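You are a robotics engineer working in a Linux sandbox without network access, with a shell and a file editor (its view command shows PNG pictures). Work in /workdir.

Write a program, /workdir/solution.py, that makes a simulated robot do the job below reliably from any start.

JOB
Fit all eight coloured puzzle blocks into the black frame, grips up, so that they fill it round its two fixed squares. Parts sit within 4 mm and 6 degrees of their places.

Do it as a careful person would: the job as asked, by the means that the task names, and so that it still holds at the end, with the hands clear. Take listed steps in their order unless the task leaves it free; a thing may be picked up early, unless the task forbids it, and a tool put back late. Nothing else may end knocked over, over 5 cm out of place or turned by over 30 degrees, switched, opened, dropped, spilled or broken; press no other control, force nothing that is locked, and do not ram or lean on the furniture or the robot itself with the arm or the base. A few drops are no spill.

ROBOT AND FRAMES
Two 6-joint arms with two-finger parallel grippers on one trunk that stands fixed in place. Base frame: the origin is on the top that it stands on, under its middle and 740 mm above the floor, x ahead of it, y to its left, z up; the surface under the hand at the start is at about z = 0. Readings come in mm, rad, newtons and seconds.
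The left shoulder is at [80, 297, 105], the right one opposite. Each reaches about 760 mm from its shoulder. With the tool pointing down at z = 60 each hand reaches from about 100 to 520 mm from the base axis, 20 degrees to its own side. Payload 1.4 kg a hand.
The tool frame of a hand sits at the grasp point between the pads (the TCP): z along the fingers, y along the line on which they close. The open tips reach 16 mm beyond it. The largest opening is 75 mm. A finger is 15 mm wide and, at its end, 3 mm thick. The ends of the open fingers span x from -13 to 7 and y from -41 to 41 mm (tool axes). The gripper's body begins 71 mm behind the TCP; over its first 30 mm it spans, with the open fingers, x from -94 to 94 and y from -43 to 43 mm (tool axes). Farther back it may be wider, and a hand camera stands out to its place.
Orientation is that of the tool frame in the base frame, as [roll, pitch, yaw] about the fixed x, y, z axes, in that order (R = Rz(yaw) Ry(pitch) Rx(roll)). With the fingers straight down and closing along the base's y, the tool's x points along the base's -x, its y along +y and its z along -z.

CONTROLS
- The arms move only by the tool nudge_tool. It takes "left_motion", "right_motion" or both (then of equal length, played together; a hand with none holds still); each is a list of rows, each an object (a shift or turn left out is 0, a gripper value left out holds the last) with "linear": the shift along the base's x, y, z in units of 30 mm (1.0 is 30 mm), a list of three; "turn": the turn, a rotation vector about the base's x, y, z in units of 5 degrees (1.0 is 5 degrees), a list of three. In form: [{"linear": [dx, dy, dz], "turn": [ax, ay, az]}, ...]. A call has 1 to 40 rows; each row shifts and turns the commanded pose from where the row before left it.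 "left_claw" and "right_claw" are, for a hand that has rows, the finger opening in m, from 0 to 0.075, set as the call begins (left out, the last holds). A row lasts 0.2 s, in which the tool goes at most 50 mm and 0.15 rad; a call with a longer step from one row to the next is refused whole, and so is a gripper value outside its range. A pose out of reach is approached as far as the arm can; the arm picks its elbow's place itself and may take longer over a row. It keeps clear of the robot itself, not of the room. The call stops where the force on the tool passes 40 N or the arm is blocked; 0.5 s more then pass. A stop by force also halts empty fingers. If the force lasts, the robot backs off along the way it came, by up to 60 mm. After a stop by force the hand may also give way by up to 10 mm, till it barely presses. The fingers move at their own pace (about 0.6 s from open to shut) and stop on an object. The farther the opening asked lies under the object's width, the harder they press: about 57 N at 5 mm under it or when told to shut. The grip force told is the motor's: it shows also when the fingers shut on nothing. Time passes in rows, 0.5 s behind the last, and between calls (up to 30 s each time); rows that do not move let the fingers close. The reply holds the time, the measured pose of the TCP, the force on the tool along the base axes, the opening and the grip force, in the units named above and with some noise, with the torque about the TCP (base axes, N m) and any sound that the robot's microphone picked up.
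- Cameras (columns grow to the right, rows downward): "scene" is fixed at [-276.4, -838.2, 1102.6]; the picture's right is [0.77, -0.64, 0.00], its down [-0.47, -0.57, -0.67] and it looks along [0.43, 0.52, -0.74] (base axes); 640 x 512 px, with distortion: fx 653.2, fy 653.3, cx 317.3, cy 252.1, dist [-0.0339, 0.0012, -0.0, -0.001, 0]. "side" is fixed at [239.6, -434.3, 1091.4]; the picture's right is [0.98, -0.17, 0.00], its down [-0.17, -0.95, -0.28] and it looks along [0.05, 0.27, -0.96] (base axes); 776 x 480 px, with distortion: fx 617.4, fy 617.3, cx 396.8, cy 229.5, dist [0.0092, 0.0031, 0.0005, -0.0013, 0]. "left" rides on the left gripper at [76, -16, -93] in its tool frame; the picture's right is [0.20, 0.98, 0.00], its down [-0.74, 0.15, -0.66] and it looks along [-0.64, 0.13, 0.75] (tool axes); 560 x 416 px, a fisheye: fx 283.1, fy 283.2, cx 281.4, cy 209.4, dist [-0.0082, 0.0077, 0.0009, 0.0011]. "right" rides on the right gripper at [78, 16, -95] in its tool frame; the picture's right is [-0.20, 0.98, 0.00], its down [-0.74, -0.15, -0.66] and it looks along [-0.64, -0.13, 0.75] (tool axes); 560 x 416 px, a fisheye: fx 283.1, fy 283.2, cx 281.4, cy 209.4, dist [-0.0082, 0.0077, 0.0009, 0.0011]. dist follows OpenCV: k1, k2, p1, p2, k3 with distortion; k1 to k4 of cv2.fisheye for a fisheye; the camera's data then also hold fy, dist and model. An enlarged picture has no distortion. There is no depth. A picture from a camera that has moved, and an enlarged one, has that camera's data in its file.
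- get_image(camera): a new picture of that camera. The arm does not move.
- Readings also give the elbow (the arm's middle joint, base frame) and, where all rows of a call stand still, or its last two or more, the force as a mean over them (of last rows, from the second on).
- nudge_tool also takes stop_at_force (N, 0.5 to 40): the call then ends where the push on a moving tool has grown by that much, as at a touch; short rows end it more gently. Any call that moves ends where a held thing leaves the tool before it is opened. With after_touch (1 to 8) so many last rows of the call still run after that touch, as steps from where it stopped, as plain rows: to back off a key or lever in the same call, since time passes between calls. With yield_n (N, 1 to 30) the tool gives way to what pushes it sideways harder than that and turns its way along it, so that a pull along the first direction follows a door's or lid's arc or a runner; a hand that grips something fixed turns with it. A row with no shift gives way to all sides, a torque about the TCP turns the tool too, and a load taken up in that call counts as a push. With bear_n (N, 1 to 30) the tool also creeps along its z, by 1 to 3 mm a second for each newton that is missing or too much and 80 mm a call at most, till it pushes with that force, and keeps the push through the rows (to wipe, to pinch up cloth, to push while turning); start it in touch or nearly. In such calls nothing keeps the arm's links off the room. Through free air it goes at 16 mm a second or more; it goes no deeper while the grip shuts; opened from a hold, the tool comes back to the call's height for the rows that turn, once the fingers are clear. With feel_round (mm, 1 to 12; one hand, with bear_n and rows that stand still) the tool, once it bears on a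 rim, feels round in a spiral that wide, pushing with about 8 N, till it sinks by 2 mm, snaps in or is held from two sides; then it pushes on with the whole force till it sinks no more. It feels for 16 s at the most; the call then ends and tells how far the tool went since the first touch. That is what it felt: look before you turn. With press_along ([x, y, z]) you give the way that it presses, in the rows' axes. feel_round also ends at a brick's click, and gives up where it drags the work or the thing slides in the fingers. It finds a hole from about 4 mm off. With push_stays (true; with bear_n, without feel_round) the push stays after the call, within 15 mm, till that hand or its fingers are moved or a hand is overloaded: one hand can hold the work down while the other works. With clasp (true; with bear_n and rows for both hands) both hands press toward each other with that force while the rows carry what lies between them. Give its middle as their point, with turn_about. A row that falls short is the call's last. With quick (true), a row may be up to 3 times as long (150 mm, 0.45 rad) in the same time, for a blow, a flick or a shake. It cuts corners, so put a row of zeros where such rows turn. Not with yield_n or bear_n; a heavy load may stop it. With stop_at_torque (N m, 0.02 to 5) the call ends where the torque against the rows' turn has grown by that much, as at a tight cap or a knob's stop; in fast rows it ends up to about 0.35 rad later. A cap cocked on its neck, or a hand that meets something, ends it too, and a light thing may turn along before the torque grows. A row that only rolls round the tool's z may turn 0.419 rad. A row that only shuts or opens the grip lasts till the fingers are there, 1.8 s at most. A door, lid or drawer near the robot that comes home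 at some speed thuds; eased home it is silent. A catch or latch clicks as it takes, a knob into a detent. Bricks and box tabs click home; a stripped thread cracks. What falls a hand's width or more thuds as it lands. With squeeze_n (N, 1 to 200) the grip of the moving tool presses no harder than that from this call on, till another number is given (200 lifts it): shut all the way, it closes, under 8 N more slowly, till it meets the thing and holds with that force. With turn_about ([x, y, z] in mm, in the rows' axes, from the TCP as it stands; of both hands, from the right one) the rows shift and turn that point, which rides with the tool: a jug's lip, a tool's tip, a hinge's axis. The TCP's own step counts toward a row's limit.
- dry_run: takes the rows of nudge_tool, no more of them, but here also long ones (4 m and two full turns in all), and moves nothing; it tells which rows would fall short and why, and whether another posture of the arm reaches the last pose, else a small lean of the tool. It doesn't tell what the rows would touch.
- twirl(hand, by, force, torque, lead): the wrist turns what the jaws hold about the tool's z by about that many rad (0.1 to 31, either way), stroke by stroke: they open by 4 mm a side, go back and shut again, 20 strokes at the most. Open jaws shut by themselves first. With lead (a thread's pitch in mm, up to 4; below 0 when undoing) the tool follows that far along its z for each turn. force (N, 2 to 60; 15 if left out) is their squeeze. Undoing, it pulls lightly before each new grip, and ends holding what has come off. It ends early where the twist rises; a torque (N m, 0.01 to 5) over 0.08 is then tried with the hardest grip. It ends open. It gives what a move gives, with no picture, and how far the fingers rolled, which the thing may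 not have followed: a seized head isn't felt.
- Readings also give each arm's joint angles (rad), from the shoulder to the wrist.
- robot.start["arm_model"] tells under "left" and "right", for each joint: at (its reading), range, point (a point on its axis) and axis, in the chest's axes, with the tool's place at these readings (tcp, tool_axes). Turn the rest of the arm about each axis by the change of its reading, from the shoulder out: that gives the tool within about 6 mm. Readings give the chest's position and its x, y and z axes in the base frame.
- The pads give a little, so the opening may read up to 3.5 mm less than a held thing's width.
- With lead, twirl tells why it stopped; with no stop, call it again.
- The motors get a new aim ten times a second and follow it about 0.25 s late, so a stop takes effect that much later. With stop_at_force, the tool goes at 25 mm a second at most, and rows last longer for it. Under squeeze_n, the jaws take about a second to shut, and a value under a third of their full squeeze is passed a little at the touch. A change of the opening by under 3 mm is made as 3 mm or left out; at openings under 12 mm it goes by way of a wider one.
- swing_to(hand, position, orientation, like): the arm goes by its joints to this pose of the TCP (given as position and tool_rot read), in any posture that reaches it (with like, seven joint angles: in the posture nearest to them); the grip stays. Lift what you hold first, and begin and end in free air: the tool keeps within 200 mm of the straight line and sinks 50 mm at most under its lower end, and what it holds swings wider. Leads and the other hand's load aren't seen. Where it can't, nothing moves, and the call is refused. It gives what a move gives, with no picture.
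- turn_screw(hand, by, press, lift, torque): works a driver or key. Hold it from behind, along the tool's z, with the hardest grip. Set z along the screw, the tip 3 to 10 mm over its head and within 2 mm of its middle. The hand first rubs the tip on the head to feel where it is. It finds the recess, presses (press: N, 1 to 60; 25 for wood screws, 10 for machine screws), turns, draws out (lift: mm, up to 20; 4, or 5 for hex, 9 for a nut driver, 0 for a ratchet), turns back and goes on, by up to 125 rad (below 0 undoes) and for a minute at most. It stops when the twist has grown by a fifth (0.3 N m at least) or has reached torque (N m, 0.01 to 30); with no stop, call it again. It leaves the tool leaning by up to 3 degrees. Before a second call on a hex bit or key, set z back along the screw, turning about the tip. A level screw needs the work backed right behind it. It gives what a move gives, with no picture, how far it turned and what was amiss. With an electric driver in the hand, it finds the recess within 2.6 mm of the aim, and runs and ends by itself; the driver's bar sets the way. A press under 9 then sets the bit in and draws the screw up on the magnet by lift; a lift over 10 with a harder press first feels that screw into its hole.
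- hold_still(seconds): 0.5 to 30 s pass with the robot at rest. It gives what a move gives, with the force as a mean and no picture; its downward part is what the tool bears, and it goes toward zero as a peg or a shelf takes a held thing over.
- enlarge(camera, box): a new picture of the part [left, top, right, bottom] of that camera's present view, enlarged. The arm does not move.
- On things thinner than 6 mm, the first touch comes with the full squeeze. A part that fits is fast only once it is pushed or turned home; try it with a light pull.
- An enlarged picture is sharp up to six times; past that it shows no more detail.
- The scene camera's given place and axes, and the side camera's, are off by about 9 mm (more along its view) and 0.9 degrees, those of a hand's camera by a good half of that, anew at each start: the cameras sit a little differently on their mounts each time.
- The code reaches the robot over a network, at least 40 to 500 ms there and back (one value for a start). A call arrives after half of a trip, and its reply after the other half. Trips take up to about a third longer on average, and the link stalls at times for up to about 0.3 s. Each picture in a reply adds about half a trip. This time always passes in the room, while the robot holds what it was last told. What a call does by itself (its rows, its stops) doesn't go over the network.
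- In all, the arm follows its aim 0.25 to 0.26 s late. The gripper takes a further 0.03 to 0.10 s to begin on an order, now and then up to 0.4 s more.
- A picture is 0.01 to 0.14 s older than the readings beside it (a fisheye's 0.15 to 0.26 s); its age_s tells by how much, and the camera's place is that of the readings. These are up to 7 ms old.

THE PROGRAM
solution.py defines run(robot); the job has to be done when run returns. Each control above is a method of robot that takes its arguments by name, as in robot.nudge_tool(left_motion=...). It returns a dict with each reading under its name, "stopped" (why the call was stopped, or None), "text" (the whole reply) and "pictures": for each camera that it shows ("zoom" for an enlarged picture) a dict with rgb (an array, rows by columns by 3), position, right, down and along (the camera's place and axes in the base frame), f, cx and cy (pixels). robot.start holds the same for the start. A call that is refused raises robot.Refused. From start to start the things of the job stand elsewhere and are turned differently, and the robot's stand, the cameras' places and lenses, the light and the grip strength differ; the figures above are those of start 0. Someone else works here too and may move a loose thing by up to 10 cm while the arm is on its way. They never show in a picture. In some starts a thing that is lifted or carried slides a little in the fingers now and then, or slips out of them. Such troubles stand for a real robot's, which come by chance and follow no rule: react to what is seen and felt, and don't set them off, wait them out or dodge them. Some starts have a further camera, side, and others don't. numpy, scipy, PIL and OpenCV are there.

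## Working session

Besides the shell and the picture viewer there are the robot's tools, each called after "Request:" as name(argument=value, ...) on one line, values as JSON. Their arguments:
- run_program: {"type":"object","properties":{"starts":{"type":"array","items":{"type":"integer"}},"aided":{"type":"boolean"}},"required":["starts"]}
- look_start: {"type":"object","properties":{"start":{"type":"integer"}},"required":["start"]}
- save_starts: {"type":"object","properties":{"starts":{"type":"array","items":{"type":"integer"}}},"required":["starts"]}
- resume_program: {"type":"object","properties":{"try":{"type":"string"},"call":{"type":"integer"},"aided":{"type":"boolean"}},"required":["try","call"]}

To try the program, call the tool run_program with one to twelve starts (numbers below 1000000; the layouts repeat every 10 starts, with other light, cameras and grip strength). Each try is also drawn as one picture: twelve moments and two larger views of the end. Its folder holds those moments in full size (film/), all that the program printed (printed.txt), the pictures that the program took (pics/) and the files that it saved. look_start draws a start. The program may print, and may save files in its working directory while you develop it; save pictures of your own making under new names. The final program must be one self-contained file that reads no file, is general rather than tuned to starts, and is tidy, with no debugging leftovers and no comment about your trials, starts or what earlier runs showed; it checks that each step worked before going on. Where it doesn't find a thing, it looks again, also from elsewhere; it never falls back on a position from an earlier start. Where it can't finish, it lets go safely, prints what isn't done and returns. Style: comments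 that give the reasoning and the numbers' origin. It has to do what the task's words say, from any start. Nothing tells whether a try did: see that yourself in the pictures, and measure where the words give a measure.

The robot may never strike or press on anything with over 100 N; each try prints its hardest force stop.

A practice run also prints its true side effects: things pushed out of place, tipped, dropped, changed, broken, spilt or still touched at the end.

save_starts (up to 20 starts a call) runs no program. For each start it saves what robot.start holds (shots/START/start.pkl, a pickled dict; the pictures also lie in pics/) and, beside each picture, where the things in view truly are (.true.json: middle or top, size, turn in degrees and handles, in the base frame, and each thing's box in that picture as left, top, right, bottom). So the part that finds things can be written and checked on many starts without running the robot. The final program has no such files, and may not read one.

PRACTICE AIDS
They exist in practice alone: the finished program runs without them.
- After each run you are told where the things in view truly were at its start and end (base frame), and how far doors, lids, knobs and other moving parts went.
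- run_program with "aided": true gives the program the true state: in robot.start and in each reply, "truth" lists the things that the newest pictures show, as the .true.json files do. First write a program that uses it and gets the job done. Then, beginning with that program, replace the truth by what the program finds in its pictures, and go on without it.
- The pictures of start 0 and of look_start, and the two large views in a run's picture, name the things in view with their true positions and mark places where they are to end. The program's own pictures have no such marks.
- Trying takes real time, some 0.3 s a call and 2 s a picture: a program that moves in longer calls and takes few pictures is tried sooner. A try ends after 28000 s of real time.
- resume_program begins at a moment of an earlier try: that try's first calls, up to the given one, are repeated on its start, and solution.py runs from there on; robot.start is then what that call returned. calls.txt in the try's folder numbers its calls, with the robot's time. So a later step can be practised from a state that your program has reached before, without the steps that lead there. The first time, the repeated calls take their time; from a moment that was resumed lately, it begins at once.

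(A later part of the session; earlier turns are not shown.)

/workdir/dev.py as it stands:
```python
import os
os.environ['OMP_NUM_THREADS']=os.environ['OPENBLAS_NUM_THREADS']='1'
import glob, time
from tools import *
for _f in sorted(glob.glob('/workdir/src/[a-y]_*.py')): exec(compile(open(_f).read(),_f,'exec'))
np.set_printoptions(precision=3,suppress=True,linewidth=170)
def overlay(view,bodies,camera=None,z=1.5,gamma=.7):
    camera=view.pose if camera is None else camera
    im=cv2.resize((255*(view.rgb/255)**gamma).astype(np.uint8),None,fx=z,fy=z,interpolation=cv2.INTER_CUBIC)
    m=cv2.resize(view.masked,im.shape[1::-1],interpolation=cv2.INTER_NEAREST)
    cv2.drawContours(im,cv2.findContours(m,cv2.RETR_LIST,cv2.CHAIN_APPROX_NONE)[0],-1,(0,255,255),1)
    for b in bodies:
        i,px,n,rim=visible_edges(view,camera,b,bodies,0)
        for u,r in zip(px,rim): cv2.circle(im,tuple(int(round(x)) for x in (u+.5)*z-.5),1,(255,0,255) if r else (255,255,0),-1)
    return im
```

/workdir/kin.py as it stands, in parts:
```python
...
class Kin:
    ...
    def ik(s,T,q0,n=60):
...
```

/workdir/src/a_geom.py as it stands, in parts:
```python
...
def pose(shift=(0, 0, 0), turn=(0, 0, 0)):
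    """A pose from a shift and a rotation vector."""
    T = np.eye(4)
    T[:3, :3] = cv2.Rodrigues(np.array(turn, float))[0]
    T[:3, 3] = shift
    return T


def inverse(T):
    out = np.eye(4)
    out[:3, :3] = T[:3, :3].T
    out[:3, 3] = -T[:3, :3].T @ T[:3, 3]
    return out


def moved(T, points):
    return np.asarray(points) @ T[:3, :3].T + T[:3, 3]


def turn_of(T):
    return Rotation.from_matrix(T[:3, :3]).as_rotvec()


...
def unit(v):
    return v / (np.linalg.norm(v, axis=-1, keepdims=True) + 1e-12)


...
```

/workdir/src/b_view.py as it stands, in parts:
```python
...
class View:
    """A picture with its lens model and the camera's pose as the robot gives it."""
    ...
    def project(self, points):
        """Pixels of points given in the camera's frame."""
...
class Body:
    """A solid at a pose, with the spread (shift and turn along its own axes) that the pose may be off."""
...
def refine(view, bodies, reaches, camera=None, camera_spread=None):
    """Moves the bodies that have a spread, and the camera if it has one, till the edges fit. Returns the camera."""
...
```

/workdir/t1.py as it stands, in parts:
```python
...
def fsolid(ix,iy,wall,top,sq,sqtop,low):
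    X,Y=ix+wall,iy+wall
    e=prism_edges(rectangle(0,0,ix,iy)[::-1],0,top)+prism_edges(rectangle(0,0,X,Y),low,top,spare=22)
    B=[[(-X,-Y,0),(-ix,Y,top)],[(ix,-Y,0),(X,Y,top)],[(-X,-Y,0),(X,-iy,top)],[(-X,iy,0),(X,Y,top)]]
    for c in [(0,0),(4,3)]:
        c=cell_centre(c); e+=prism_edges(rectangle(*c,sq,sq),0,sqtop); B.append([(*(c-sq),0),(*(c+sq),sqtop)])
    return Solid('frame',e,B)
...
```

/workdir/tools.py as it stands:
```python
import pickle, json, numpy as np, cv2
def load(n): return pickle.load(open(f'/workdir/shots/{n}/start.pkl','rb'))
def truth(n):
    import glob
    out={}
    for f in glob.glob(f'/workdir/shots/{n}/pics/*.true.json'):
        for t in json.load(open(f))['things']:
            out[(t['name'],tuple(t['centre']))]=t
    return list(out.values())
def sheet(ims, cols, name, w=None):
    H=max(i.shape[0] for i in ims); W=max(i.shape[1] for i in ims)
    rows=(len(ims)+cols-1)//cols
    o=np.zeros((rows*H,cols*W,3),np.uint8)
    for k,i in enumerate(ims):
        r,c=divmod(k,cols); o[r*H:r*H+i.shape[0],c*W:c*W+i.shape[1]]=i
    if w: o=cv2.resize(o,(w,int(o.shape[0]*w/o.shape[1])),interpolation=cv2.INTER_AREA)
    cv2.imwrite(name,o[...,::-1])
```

```bash
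cd /workdir; cat > t2.py <<'EOF'
from dev import *
from t1 import fsolid
from kin import Kin,J
st,LOG=pickle.load(open('runs/004_start5/log.pkl','rb'))
k=Kin(st); q=k.at
F=pose([378,-237,12],[0,0,-np.pi/4]); s=fsolid(70.5,60.5,10.2,10.3,9.55,9.55,0); last=None; F0=None; cnt=0
for n,kw,r in LOG:
    if n=='nudge_tool': last=r; m=kw['right_motion'][0]
    if n=='enlarge' and kw['camera']=='right':
        v=View(r['pictures']['zoom']); b=Body(s,F,[30,30,30,.1,.1,.1]); refine(v,[b],[30,20,12,8,5,3,2,2]); cnt+=1
        Tr=pose(last['right_position']); Tr[:3,:3]=Rotation.from_euler('xyz',last['right_tool_rot']).as_matrix()
        q,_=k.ik(Tr,q)
        if cnt==3: F0=b.at; print('mount',six(inverse(Tr)@v.pose))
        if F0 is not None:
            Tt=F0@inverse(b.at)@Tr; qt,_=k.ik(Tt,q)
            if cnt%2: print(cnt,np.r_[m['linear'],m.get('turn',[0,0,0])].round(2),'q',((q-[.154,.48,1.43,1.25,1.562,.165])*1e3).round(0),'dq',((qt-q)*1e3).round(1),'dp',(Tt[:3,3]-Tr[:3,3]).round(2))
EOF
python3 t2.py | tr -s ' '
```

```text
mount [ 78.219 16.221 -94.764 -0.515 -0.63 1.689]
3 [0. 0. 0. 0. 0. 0.] q [ 0. -18. -15. 13. 0. -3.] dq [0. 0. 0. 0. 0. 0.] dp [0. 0. 0.]
5 [0.03 0. 0. 0. 0. 0. ] q [ 1. -11. -14. 12. 1. -3.] dq [ 0.7 0.3 0.9 -0.6 -0.3 -0.1] dp [-0.16 0.28 -0.32]
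7 [0.03 0. 0. 0. 0. 0. ] q [ 0. 3. -16. 13. 1. -2.] dq [ 1. -0.1 2. -1.2 0.1 0.3] dp [-0.29 0.31 -0.43]
9 [-0.03 -0. -0. 0. 0. 0. ] q [ -0. 13. -30. 16. 0. -3.] dq [ 1.5 -0.3 2.3 -1.7 0.2 -0.1] dp [-0.27 0.42 -0.46]
11 [-0.03 -0. -0. 0. 0. 0. ] q [ 0. 10. -26. 12. -0. -2.] dq [ 0.6 0.5 1.2 -0.7 0.2 -0.3] dp [-0.18 0.13 -0.42]
13 [-0.03 -0. -0. 0. 0. 0. ] q [ 1. 9. -14. 11. -1. -3.] dq [0.1 0.6 1. 0. 0.2 0.1] dp [-0.3 -0.06 -0.41]
15 [-0.03 -0. -0. 0. 0. 0. ] q [ 2. 7. 3. 5. -0. -2.] dq [-0.1 1.5 0.4 0.3 0.5 0.1] dp [-0.2 -0.13 -0.54]
17 [-0.03 -0. -0. 0. 0. 0. ] q [ 2. 6. 22. -2. -0. -2.] dq [-0.2 1.7 0.9 1.2 1.1 -0.3] dp [-0.53 -0.33 -0.66]
19 [0.03 0. 0. 0. 0. 0. ] q [ 3. -1. 30. -3. -0. -1.] dq [-0.3 1. 0.7 1.4 1.4 0. ] dp [-0.5 -0.41 -0.41]
21 [0.03 0. 0. 0. 0. 0. ] q [ 3. -0. 28. -1. -0. -1.] dq [ 0.2 0.8 0.9 1.2 1.2 -0.1] dp [-0.53 -0.23 -0.36]
23 [0.03 0. 0. 0. 0. 0. ] q [ 2. -1. 23. -2. 1. -0.] dq [ 0.9 0.2 2. -0.7 0.7 -0. ] dp [-0.41 0.12 -0.51]
25 [0. 0.03 0. 0. 0. 0. ] q [ 5. -2. 16. -3. 0. 0.] dq [-0.4 -0.6 3.2 -1.5 0.5 -0. ] dp [-0.43 -0.29 -0.51]
27 [0. 0.03 0. 0. 0. 0. ] q [12. -1. 12. -2. 0. 12.] dq [-0.5 -1.1 3.5 -1.3 0.7 0.4] dp [-0.53 -0.35 -0.41]
29 [-0. -0.03 -0. 0. 0. 0. ] q [17. -1. 10. -3. -1. 16.] dq [-0.1 -0.2 3. -1.5 0.1 0.2] dp [-0.41 -0.12 -0.6 ]
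31 [-0. -0.03 -0. 0. 0. 0. ] q [13. -1. 9. -3. -0. 15.] dq [ 4.1 -0.3 2.8 -0.9 0.1 1. ] dp [-0.78 1.34 -0.53]
33 [-0. -0.03 -0. 0. 0. 0. ] q [ 9. -0. 8. -3. -0. 14.] dq [ 5.3 0.3 1.7 -0.2 -0.1 1.9] dp [-0.74 1.82 -0.43]
35 [-0. -0.03 -0. 0. 0. 0. ] q [ 1. 2. 4. -1. -1. 11.] dq [ 5.2 -0.9 3. -1. -0. 1.9] dp [-0.86 1.75 -0.38]
37 [-0. -0.03 -0. 0. 0. 0. ] q [-5. -0. 6. -2. 0. 6.] dq [ 5.1 0.1 1.2 -0. 0.4 2. ] dp [-0.61 1.7 -0.27]
39 [0. 0.03 0. 0. 0. 0. ] q [-10. -0. 6. -3. 0. 2.] dq [ 4.8 0.2 1.7 -0.6 0.4 1.8] dp [-0.56 1.59 -0.44]
41 [0. 0.03 0. 0. 0. 0. ] q [-7. -0. 6. -3. -1. 1.] dq [ 1.1 0.2 1.8 -1.2 0.6 0.7] dp [-0.27 0.29 -0.49]
43 [0. 0.03 0. 0. 0. 0. ] q [-4. 0. 5. -2. -1. 3.] dq [-0.3 -0.2 1.7 -0.9 0.7 0.7] dp [-0.17 -0.23 -0.32]
45 [0. 0. 0.03 0. 0. 0. ] q [-3. -0. 3. 0. -1. 3.] dq [-0.4 -0.2 1.9 -2.7 0.5 0.6] dp [ 0.2 -0.16 -0.45]
47 [0. 0. 0.03 0. 0. 0. ] q [-2. -1. -1. 6. -1. 2.] dq [-0.9 -0.1 3.3 -4.8 0.3 0.5] dp [ 0.34 -0.27 -0.87]
49 [-0. -0. -0.03 0. 0. 0. ] q [-2. -0. -6. 10. -1. 3.] dq [-0.5 0.8 0.9 -1.8 0.4 0.7] dp [ 0.21 -0.2 -0.53]
51 [-0. -0. -0.03 0. 0. 0. ] q [-1. -1. -4. 8. -0. 3.] dq [-0.6 0.4 0.7 -0.5 0.2 0.3] dp [-0.04 -0.26 -0.32]
53 [-0. -0. -0.03 0. 0. 0. ] q [-0. -1. -4. 6. -0. 2.] dq [-0.7 0.4 0.3 0.4 0.3 0.3] dp [-0.14 -0.28 -0.18]
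55 [-0. -0. -0.03 0. 0. 0. ] q [ 0. -1. -4. -2. -0. 3.] dq [-0.3 0.4 1. -0.2 0.4 0.7] dp [-0.21 -0.18 -0.34]
57 [-0. -0. -0.03 0. 0. 0. ] q [ 0. -1. 5. -8. -0. 3.] dq [-0.7 -0. 1.2 0.2 0.2 0.2] dp [-0.31 -0.3 -0.23]
59 [0. 0. 0.03 0. 0. 0. ] q [ 0. -1. 15. -19. -0. 3.] dq [-0.4 -0.6 2.3 -1.1 0.3 0.4] dp [-0.32 -0.21 -0.33]
61 [0. 0. 0.03 0. 0. 0. ] q [ 1. -0. 14. -17. -0. 3.] dq [-0.3 -1.2 3.4 -2.1 0.4 -0.1] dp [-0.32 -0.22 -0.39]
63 [0. 0. 0.03 0. 0. 0. ] q [ 1. 0. 11. -15. -0. 4.] dq [-0.4 -1. 3.2 -3.7 0.2 0.1] dp [ 0.09 -0.15 -0.52]
65 [0. 0. 0. 0.1 0. 0. ] q [ -6. -0. 10. -13. -26. 5.] dq [ 4.3 0.1 2.2 -1.5 2.1 1.2] dp [-0.47 1.15 -0.58]
67 [ 0. 0. 0. -0.1 -0. -0. ] q [ -9. 0. 10. -13. -36. -1.] dq [ 3.4 -0.4 3.7 -2.8 0.8 0.4] dp [-0.5 0.99 -0.78]
69 [ 0. 0. 0. -0.1 -0. -0. ] q [ -5. 0. 9. -13. -17. -2.] dq [-1.5 0.2 1.7 -1.1 -1.3 -0.4] dp [-0.13 -0.35 -0.45]
71 [ 0. 0. 0. -0.1 -0. -0. ] q [ 11. -0. 9. -10. 24. 14.] dq [-0.2 -1.3 4.1 -3.8 -1.8 0.6] dp [-0.16 0.23 -0.58]
73 [0. 0. 0. 0.1 0. 0. ] q [17. 1. 5. -3. 35. 18.] dq [ 0. -1.8 5. -4.6 -1. 1.2] dp [-0.19 0.2 -0.65]
75 [0. 0. 0. 0.1 0. 0. ] q [10. 1. 5. -6. 9. 17.] dq [ 5.2 -0.8 2.8 -1.9 1.4 1.7] dp [-0.57 1.57 -0.41]
77 [0. 0. 0. 0. 0.1 0. ] q [ 7. 9. -18. 23. 1. 16.] dq [ 5. -0.6 3.4 -5.1 1.8 1.8] dp [ 0.09 1.54 -0.76]
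79 [ 0. 0. 0. -0. -0.1 -0. ] q [ 6. 29. -44. 45. 2. 16.] dq [ 5.6 0.7 0.7 -2.4 1.3 2.4] dp [ 0.05 1.85 -0.53]
81 [ 0. 0. 0. -0. -0.1 -0. ] q [ 6. 27. -13. 11. 1. 15.] dq [ 5.5 1.4 2.3 -0.8 1.7 2.5] dp [-0.8 1.63 -0.98]
83 [ 0. 0. 0. -0. -0.1 -0. ] q [ 5. -2. 25. -31. 1. 15.] dq [ 4.6 1.3 1.2 0.9 -0. 0.9] dp [-0.87 1.5 -0.63]
85 [0. 0. 0. 0. 0.1 0. ] q [ 7. -21. 50. -52. 3. 14.] dq [ 4.1 -1.2 3.3 -0.8 -1.2 1. ] dp [-0.94 1.5 -0.32]
87 [0. 0. 0. 0. 0.1 0. ] q [ 5. -19. 24. -20. 0. 15.] dq [ 4.4 -1.3 3.3 -3.4 0.1 1.4] dp [-0.3 1.52 -0.42]
89 [0. 0. 0. 0. 0. 0.1] q [ 7. -18. 19. -15. 1. -10.] dq [ 1.9 -1.1 3.7 -3.8 -0.4 1.5] dp [-0.17 0.78 -0.58]
91 [ 0. 0. 0. -0. -0. -0.1] q [ 8. -18. 17. -16. 2. -21.] dq [ 1.4 -1.4 3.2 -3.1 -0.6 0.8] dp [-0.18 0.61 -0.35]
93 [ 0. 0. 0. -0. -0. -0.1] q [ 5. -15. 13. -14. 2. -5.] dq [ 4. -1.6 3.7 -2.4 -0.3 -0.8] dp [-0.61 1.33 -0.33]
95 [ 0. 0. 0. -0. -0. -0.1] q [ 4. -16. 15. -16. 1. 28.] dq [ 5.4 -0.8 2.7 -2. 0.2 0.1] dp [-0.55 1.78 -0.38]
97 [0. 0. 0. 0. 0. 0.1] q [ 3. -15. 13. -16. 2. 40.] dq [ 5.4 -0.7 1.7 -1.2 -0.1 1.5] dp [-0.5 1.91 -0.18]
99 [0. 0. 0. 0. 0. 0.1] q [ 5. -15. 12. -15. 2. 23.] dq [ 3.4 0.2 1.3 -1.5 -0. 2.1] dp [-0.21 1.25 -0.38]
```

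```bash
cd /workdir; cat > src/d_arm.py <<'EOF'


# ---------------------------------------------------------------- the arm
class Kinematics:
    """The six turning joints of one arm, from robot.start["arm_model"]."""

    def __init__(self, start, side):
        model, chest = start["arm_model"][side], np.array(start["chest position"])
        self.used = [i for i, (low, high) in enumerate(model["range"]) if high > low]
        self.zero = np.array(model["at"])[self.used]
        self.low, self.high = np.array(model["range"])[self.used].T
        self.points = np.array(model["point"])[self.used] + chest
        self.axes = unit(np.array(model["axis"])[self.used])
        self.tool = pose(np.array(model["tcp"]) + chest)
        self.tool[:3, :3] = Rotation.from_matrix(np.array(model["tool_axes"]).T).as_matrix()

    def chain(self, joints):
        """The tool's pose, and each joint's point and axis."""
        T, points, axes = np.eye(4), np.zeros((6, 3)), np.zeros((6, 3))
        for i, angle in enumerate(joints - self.zero):
            points[i], axes[i] = T[:3, :3] @ self.points[i] + T[:3, 3], T[:3, :3] @ self.axes[i]
            step = pose(turn=self.axes[i] * angle)
            step[:3, 3] = self.points[i] - step[:3, :3] @ self.points[i]
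            T = T @ step
        return T @ self.tool, points, axes

    def forward(self, joints):
        return self.chain(joints)[0]

    def solve(self, goal, joints, margin=0.0):
        """Joint angles for a pose, starting from the given ones, and the miss that is left (mm; 1 rad is 200)."""
        lever, last = np.array([1, 1, 1, 200, 200, 200]), np.inf
        for _ in range(40):
            T, points, axes = self.chain(joints)
            miss = lever * np.r_[goal[:3, 3] - T[:3, 3], cv2.Rodrigues(goal[:3, :3] @ T[:3, :3].T)[0].ravel()]
            size = np.linalg.norm(miss)
            if size < 0.005 or abs(last - size) < 0.002 * size:
                break
            J = np.r_[np.cross(axes, T[:3, 3] - points).T, axes.T] * lever[:, None]
            step = np.linalg.solve(J.T @ J + 20 * np.eye(6), J.T @ miss)
            joints = np.clip(joints + step / max(1, np.abs(step).max() / 0.5), self.low + margin, self.high - margin)
            last = size
        return joints, size


class Arm:
    """Sends joint paths as rows, and keeps count of the commanded pose, which no reading tells."""

    def __init__(self, robot, side):
        self.robot, self.side = robot, side
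        self.model = Kinematics(robot.start, side)
        self.read(robot.start)
        self.aim = self.joints.copy()

    def read(self, reply):
        side = self.side
        self.reply = reply
        self.tool = pose(reply[side + "_position"])
        self.tool[:3, :3] = Rotation.from_euler("xyz", reply[side + "_tool_rot"]).as_matrix()
        # The pose is told more finely than the joint angles are.
        self.joints = self.model.solve(self.tool, np.array(reply[side + "_joint angles"])[self.model.used])[0]
        self.opening = reply[side + "_grip_width"]

    def play(self, path, opening=None, **options):
        """Runs through joint aims, one a row. Returns why it was stopped, if it was."""
        for first in range(0, len(path), 40):
            part = path[first:first + 40]
            poses = [self.model.forward(q) for q in [self.aim, *part]]
            rows = [{"linear": ((b[:3, 3] - a[:3, 3]) / 30).round(6).tolist(),
                     "turn": (np.degrees(turn_of(b @ inverse(a))) / 5).round(6).tolist()}
                    for a, b in zip(poses, poses[1:])]
            claw = {} if opening is None else {self.side + "_claw": opening / 1000}
            self.read(self.robot.nudge_tool(**{self.side + "_motion": rows}, **claw, **options))
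            if self.reply["stopped"]:
                self.aim = self.joints.copy()
                return self.reply["stopped"]
            self.aim = np.array(part[-1])
        return None
EOF
cat > explore.py <<'EOF'


import pickle
class Logged:
    def __init__(s,robot): s.r=robot; s.start=robot.start; s.Refused=robot.Refused; s.log=[]; s.tag=None
    def __getattr__(s,n):
        def f(**kw):
            r=getattr(s.r,n)(**kw); s.log.append((n,kw,r,s.tag)); return r
        return f
    def save(s): pickle.dump((s.start,s.log),open('log.pkl','wb'))
def down(p,yaw=0,lean=0):
    return pose(p,[0,0,yaw])@pose(turn=[0,-lean,0])@pose(turn=[0,np.pi,0])
def lin(a,b,n): return [a+(b-a)*(i+1)/n for i in range(n)]
def goto(arm,T,opening=None,**kw):
    q,e=arm.model.solve(T,arm.aim); assert e<1,e
    n=int(np.abs(q-arm.aim).max()/.05)+2
    return arm.play(lin(arm.aim,q,n)+[q]*3,opening,**kw)
EOF
cat > e3.py <<'EOF'
def run(robot):
    np.set_printoptions(precision=1,suppress=True,linewidth=170)
    robot=Logged(robot); arm=Arm(robot,'right'); rng=np.random.default_rng(0)
    try:
        goto(arm,down([300,-400,130]))
        robot.tag='finger'
        for o in (75,50,28,12,0):
            arm.play([arm.aim]*6,o); robot.get_image(camera='right'); robot.enlarge(camera='right',box=[170,110,400,330])
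            if o==28:
                robot.enlarge(camera='right',box=[230,130,330,230])
        p=robot.start['pictures']['scene']; v=View(p)
        for yaw in (0,1.0,-1.0):
            goto(arm,down([300,-400,130],yaw),28); u=v.project(moved(inverse(v.pose),arm.tool[:3,3]+[0,0,25])); robot.enlarge(camera='scene',box=[int(u[0]-60),int(u[1]-48),int(u[0]+60),int(u[1]+48)])
        goto(arm,down([390,-237,90]),75); q0=arm.aim.copy(); robot.tag='fric'
        for j in range(6):
            for n in (2,4,10,20):
                out=[]
                for sg in (1,-1,1,-1):
                    d=np.eye(6)[j]*sg
                    arm.play(lin(arm.aim,q0-.04*d,2)+[q0-.04*d]+lin(q0-.04*d,q0+.02*d,n)+[q0+.02*d]*3)
                    out.append((arm.aim-arm.joints)[j]*1e3)
                arm.play([arm.aim]*10); out.append((arm.aim-arm.joints)[j]*1e3)
                print(j,n,np.array(out))
            arm.play(lin(arm.aim,q0,2)+[q0])
        robot.tag='rep'
        s=np.array([1,1,1,-1,1,1.]); band=np.array([.005,.015,.012,.012,.012,.015])
        for i in range(16):
            g=q0+rng.normal(0,.004,6); a=g-s*(band+.025); b=g+s*band
            arm.play(lin(arm.aim,a,3)+[a]+lin(a,b,6)+[b]*3); e1=(g-arm.joints)*1e3
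            arm.play([g]*4); robot.tag=('rep',g); print(e1,(g-arm.joints)*1e3)
            robot.enlarge(camera='right',box=[130,30,430,260])
        robot.tag='blocks'
        for t in robot.start['truth']:
            if t['name']=='puzzle block' and 300<np.hypot(t['centre'][0]-60,t['centre'][1]+300)<510:
                c=np.array(t['centre']); az=np.arctan2(c[1]+300,c[0]-60); r=np.array([np.cos(az),np.sin(az),0])
                goto(arm,down([*(c-30*r)[:2],110],az,.4))
                for dz,lean,yaw in [(62,.35,0),(62,.5,.5),(62,.5,-.5)]:
                    goto(arm,down([*(c-25*r)[:2],dz],az+yaw,lean)); v=View(robot.get_image(camera='right')['pictures']['right'])
                    u=v.project(moved(inverse(v.pose),c)); robot.enlarge(camera='right',box=[int(u[0]-80),int(u[1]-80),int(u[0]+80),int(u[1]+80)])
                goto(arm,down([*(c-30*r)[:2],110],az,.4))
    finally: robot.save()
EOF
cat src/[a-d]_*.py explore.py e3.py > solution.py
```

```text
(no output)
```

Request:
run_program(starts=[15], aided=true)

```text
start 15: the program ran to its end; ended at 599 s after 242 calls; force stops 0; side effects: none; picture: runs/005_start15/film.png
truly, at the start (base frame, mm): puzzle block middle [193.0, -18.0, 22.0], turned 66.0 degrees; puzzle block middle [484.0, -158.0, 22.0], turned -9.0 degrees; puzzle block middle [537.0, -400.0, 22.0], turned -137.0 degrees; puzzle block middle [72.0, -140.0, 21.0], turned -94.0 degrees; puzzle block middle [563.0, -236.0, 22.0], turned -65.0 degrees; puzzle block middle [557.0, -488.0, 22.0], turned -1.0 degrees; puzzle block middle [208.0, -247.0, 22.0], turned -69.0 degrees; puzzle block middle [626.0, -320.0, 22.0], turned 109.0 degrees; orange t-shirt middle [307.0, 210.0, 35.0], its own corners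 (two of the hem, then the upper outer ends) [[247.0, 164.0, 2.0], [295.0, 227.0, 2.0], [392.0, 148.0, 1.0], [209.0, 229.0, 1.0]], the middle of its top edge [412.0, 229.0, 2.0], 17% lying open; puzzle frame middle [378.0, -237.0, 16.0], turned -45.0 degrees; puzzle board middle [378.0, -237.0, 7.0], turned -45.0 degrees
truly, at the end (base frame, mm): puzzle block middle [193.0, -18.0, 22.0], turned 66.0 degrees; puzzle block middle [484.0, -158.0, 22.0], turned -9.0 degrees; puzzle block middle [537.0, -400.0, 22.0], turned -137.0 degrees; puzzle block middle [72.0, -140.0, 21.0], turned -94.0 degrees; puzzle block middle [563.0, -236.0, 22.0], turned -65.0 degrees; puzzle block middle [557.0, -488.0, 22.0], turned -1.0 degrees; puzzle block middle [208.0, -247.0, 22.0], turned -69.0 degrees; puzzle block middle [626.0, -320.0, 22.0], turned 109.0 degrees; orange t-shirt middle [307.0, 210.0, 35.0], its own corners (two of the hem, then the upper outer ends) [[247.0, 164.0, 2.0], [295.0, 227.0, 2.0], [392.0, 148.0, 1.0], [209.0, 229.0, 1.0]], the middle of its top edge [412.0, 229.0, 2.0], 17% lying open; puzzle frame middle [378.0, -237.0, 16.0], turned -45.0 degrees; puzzle board middle [378.0, -237.0, 7.0], turned -45.0 degrees; green t-shirt middle [828.0, -309.0, 38.0], its own corners (two of the hem, then the upper outer ends) [[884.0, -333.0, 2.0], [820.0, -321.0, 1.0], [771.0, -227.0, 1.0], [852.0, -259.0, 1.0]], the middle of its top edge [812.0, -285.0, 64.0], 16% lying open
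0 2 [ 5.2 -5.7  6.3 -5.7 -5.5]
0 4 [  4.4  -8.5  -0.  -10.1  -9.5]
0 10 [  3.3 -10.4   5.2 -10.6 -10. ]
0 20 [  5.6 -12.9   4.2 -11.4 -10.9]
1 2 [ 22.7 -29.3  26.3 -23.5 -21.6]
1 4 [ 22.6 -29.7  21.8 -22.7 -22.7]
1 10 [ 14.4 -26.3  20.3 -23.9 -22. ]
1 20 [ 25.4 -30.2  26.4 -28.6 -28.9]
2 2 [  8.2 -22.3   9.9 -16.3 -14.5]
2 4 [ 12.2 -18.   13.5 -16.5 -16.3]
2 10 [ 15.9 -11.7   8.3 -17.5 -18. ]
2 20 [ 14.6  -5.7  12.3 -17.3 -17.8]
3 2 [ 13.2 -11.4  11.4 -13.3 -13.3]
3 4 [ 14.9 -20.1  10.9 -10.5 -10.5]
3 10 [ 14.6 -19.1  12.8 -14.2 -14.2]
3 20 [ 18.5 -15.7  18.3 -16.  -16. ]
4 2 [ 11.2 -13.5  11.2 -11.5 -11.5]
4 4 [  9.  -13.5  14.1 -11.5 -11.5]
4 10 [ 14.1  -9.6  16.1 -11.5 -11.5]
4 20 [16.1 -9.2 14.1 -9.2 -9.2]
5 2 [  6.  -22.7   8.9 -20.2 -20.3]
5 4 [  7.1 -20.5   6.2 -25.4 -25.4]
5 10 [  1.6 -21.9  11.  -20.6 -20.6]
5 20 [ 10.5 -18.4   6.8 -17.5 -17.5]
[-1.9 -3.7  7.5 -2.7  1.7 -9.6] [-1.6 -2.6  6.8 -2.7  3.7 -7.3]
[ -4.8  -0.4   4.7  -3.8   0.3 -12.4] [ -4.5   0.2   4.2  -3.6   2.3 -10.1]
[ -5.2   1.7   1.7   0.2  -0.8 -12.8] [ -4.5   2.3   1.2   0.3   0.3 -10.1]
[ -6.   -0.2   6.9  -4.7  -3.  -12.9] [ -5.1   0.7   6.4  -4.6   0.1 -10.9]
[-6.8  3.9  5.  -6.1 -1.8 -8. ] [-6.3  5.   3.5 -5.3  0.1 -7.5]
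[-7.5  3.   2.8 -2.1  0.7 -7.6] [-7.5  3.5  2.8 -2.4  1.9 -5.6]
[-3.1 -2.5  8.2 -8.1  1.6 -5.1] [-2.6 -0.8  6.3 -6.4  4.4 -3.5]
[-3.   3.5  3.3 -4.2  4.3 -4.1] [-3.5  3.8  3.7 -4.8  4.3 -2.6]
[ -5.8  -3.3  11.   -8.1  -1.2 -12. ] [ -5.1  -2.1   9.6  -7.4   1.9 -10.3]
[-4.5  3.8  5.3 -6.8  2.6 -3.6] [-4.8  4.1  5.5 -7.4  2.6 -3.9]
[ -7.1   1.6   6.3  -8.3  -2.2 -10. ] [-6.1  1.1  6.6 -7.7 -0.3 -9. ]
[ -4.8   4.5   4.6  -4.8   0.9 -12. ] [ -5.4   4.7   4.6  -5.1   0.9 -10.6]
[ -4.7   2.8   7.3  -7.9   0.5 -12.5] [ -4.4   3.4   6.8  -7.7   2.5 -12.2]
[ -7.3  -1.    8.9  -8.2   1.3 -10.3] [-6.5 -0.6  9.1 -8.5  3.2 -9.4]
[ -9.8   0.2  13.5 -10.7  -2.3  -9.5] [ -9.2   1.4  12.2 -10.2  -0.2  -8.9]
[-6.3  2.7  6.9 -8.   1.4 -6.6] [-6.1  3.3  6.5 -7.9  2.6 -6.4]
```

```bash
cd /workdir; ls; ls runs runs/005_start15 | head -40; cat src/a_geom.py
```

```text
dev.py
e3.py
explore.py
kin.py
pics
puz.py
runs
shots
solution.py
src
start0
t1.pkl
t1.py
t2.py
tools.py
view
vis0.py
runs:
002_start2
003_start6
004_start5
005_start15

runs/005_start15:
calls.txt
film
film.png
log.pkl
pics
printed.txt
solution.py
import itertools

import cv2
import numpy as np
from scipy.spatial import cKDTree
from scipy.spatial.transform import Rotation

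# ---------------------------------------------------------------- the parts (mm)
CELL, COLUMNS, ROWS = 20.0, 7, 6
GAP = 0.5
THICK, GRIP, TALL = 12.0, 6.5, 28.0
WALL, FLOOR, RIM = 10.0, 4.0, 16.0
BOARD_Z = 8.0
SHAPES = {
    "red": [(0, 0), (-1, 0), (1, 0), (2, 0), (0, 1)],
    "orange": [(0, 0), (-1, 0), (1, 0), (-1, 1), (1, 1)],
    "yellow": [(0, 0), (0, 1), (-1, -1), (0, -1), (1, -1)],
    "green": [(0, 0), (-1, 0), (1, 0), (1, 1), (-1, -1)],
    "teal": [(0, 0), (1, 0), (2, 0), (0, -1), (-1, -1)],
    "blue": [(0, 0), (-1, 0), (1, 0), (0, -1), (1, -1)],
    "purple": [(0, 0), (0, 1), (0, -1), (-1, -1), (-2, -1)],
    "white": [(0, 0), (1, 0), (-1, 0), (-2, 0), (1, -1)],
}
HUES = {"red": 2, "orange": 23, "yellow": 48, "green": 108, "teal": 175, "blue": 212, "purple": 268}
UP = np.array([0.0, 0.0, 1.0])


# ---------------------------------------------------------------- rigid poses (4 x 4)
def pose(shift=(0, 0, 0), turn=(0, 0, 0)):
    """A pose from a shift and a rotation vector."""
    T = np.eye(4)
    T[:3, :3] = cv2.Rodrigues(np.array(turn, float))[0]
    T[:3, 3] = shift
    return T


def inverse(T):
    out = np.eye(4)
    out[:3, :3] = T[:3, :3].T
    out[:3, 3] = -T[:3, :3].T @ T[:3, 3]
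    return out


def moved(T, points):
    return np.asarray(points) @ T[:3, :3].T + T[:3, 3]


def turn_of(T):
    return Rotation.from_matrix(T[:3, :3]).as_rotvec()


def six(T):
    return np.r_[T[:3, 3], turn_of(T)]


def yaw_of(T):
    return np.arctan2(T[1, 0] - T[0, 1], T[0, 0] + T[1, 1])


def tilt_of(T):
    return np.arccos(np.clip(T[2, 2], -1, 1))


def unit(v):
    return v / (np.linalg.norm(v, axis=-1, keepdims=True) + 1e-12)


# ---------------------------------------------------------------- solid models
def rectangle(x, y, half_x, half_y):
    return np.array([[x - half_x, y - half_y], [x + half_x, y - half_y],
                     [x + half_x, y + half_y], [x - half_x, y + half_y]])


def outline(cells):
    """The corners of a block's outline, anticlockwise, GAP inside its cells."""
    after = {}
    for x, y in cells:
        for dx, dy in ((0, -1), (1, 0), (0, 1), (-1, 0)):
            if (x + dx, y + dy) not in cells:
                after[2 * x + dx + dy, 2 * y + dy - dx] = (2 * x + dx - dy, 2 * y + dy + dx)
    ring = [min(after)]
    while after[ring[-1]] != ring[0]:
        ring.append(after[ring[-1]])
    ring = np.array(ring, float)
    way = np.sign(np.roll(ring, -1, 0) - ring)
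    inward = np.c_[-way[:, 1], way[:, 0]]
    corners = ring * CELL / 2 + GAP * (inward + np.roll(inward, 1, 0))
    return corners[(way != np.roll(way, 1, 0)).any(1)]


def prism_edges(corners, low, high, foot=-1, spare=1.0):
    """Samples along a prism's edges: point, direction and the two faces' normals.

    foot is +1 where the prism stands on more of the same solid; spare is left free at each corner."""
    out = []
    sides = np.roll(corners, -1, 0) - corners
    ways = np.c_[unit(sides), np.zeros(len(sides))]
    normals = np.cross(ways, UP)
    for i, corner in enumerate(corners):
        length = np.linalg.norm(sides[i])
        for s in np.linspace(spare + 0.5, length - spare - 0.5, 6 * round(length / CELL)):
            x, y = corner + s * ways[i, :2]
            out += [((x, y, high), ways[i], UP, normals[i]), ((x, y, low), ways[i], normals[i], foot * UP)]
        if spare < 2:
            out += [((*corner, z), UP, normals[i], normals[i - 1]) for z in np.linspace(low, high, 6)[1:-1]]
    return out


class Solid:
    """Edge samples to fit a part by, and boxes that tell what it hides."""

    def __init__(self, name, edges, boxes):
        self.name = name
        self.points, self.ways, self.first, self.second = np.array(edges, float).transpose(1, 0, 2)
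        self.boxes = np.array(boxes, float)
        self.corners = np.array([list(itertools.product(*box.T)) for box in self.boxes])

    def crossed(self, points, eye):
        """Whether each line of sight meets the solid before its point, and whether behind it."""
        step = eye - points
        step = 1 / np.where(np.abs(step) < 1e-9, 1e-9, step)
        enter, leave = -np.inf, np.inf
        for k in range(3):
            a, b = ((self.boxes[:, side, k, None] - points[:, k]) * step[:, k] for side in (0, 1))
            enter, leave = np.maximum(enter, np.minimum(a, b)), np.minimum(leave, np.maximum(a, b))
        met = leave > enter
        return (met & (leave > 0) & (enter < 1)).any(0), (met & (leave <= 0)).any(0)


def block_solid(name):
    """A block; its origin is under the middle of its grip."""
    cells, half = SHAPES[name], CELL / 2 - GAP
    boxes = [[(-GRIP, -GRIP, THICK), (GRIP, GRIP, TALL)]]
    spans = [(a, b) for a in cells for b in cells if a != b and a[0] <= b[0] and a[1] <= b[1]
             and all((x, y) in cells for x in range(a[0], b[0] + 1) for y in range(a[1], b[1] + 1))]
    for a, b in spans:
        if not any((c, d) != (a, b) and min(*np.subtract(a, c), *np.subtract(d, b)) >= 0 for c, d in spans):
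            boxes.append([(*(CELL * np.array(a) - half), 0), (*(CELL * np.array(b) + half), THICK)])
    edges = prism_edges(outline(cells), 0, THICK) + prism_edges(rectangle(0, 0, GRIP, GRIP), THICK, TALL, foot=1)
    return Solid(name, edges, boxes)


def cell_centre(cell):
    return CELL * (np.array(cell, float) - [(COLUMNS - 1) / 2, (ROWS - 1) / 2])


def frame_solid(fixed):
    """The frame with the given fixed squares; its origin is in the middle of its floor."""
    x, y = COLUMNS * CELL / 2 + GAP, ROWS * CELL / 2 + GAP
    X, Y, top, half = x + WALL, y + WALL, RIM - FLOOR, CELL / 2 - GAP
    # The outer edges are left out near the corners, where the board's black stops touch them.
    edges = prism_edges(rectangle(0, 0, x, y)[::-1], 0, top) + prism_edges(rectangle(0, 0, X, Y), -FLOOR, top, spare=22)
    boxes = [[(-X, -Y, 0), (-x, Y, top)], [(x, -Y, 0), (X, Y, top)],
             [(-X, -Y, 0), (X, -y, top)], [(-X, y, 0), (X, Y, top)]]
    boxes += [[(-X, -Y, -FLOOR), (-x - WALL / 2, Y, 1)], [(x + WALL / 2, -Y, -FLOOR), (X, Y, 1)],
              [(-X, -Y, -FLOOR), (X, -y - WALL / 2, 1)], [(-X, y + WALL / 2, -FLOOR), (X, Y, 1)]]
    for cell in fixed:
        centre = cell_centre(cell)
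        edges += prism_edges(rectangle(*centre, half, half), 0, top)
        boxes.append([(*(centre - half), 0), (*(centre + half), top)])
    solid = Solid("frame", edges, boxes)
    # The inner walls' feet would otherwise seem hidden from nowhere; nothing else lies under the floor.
    return solid


BLOCKS = {name: block_solid(name) for name in SHAPES}
```

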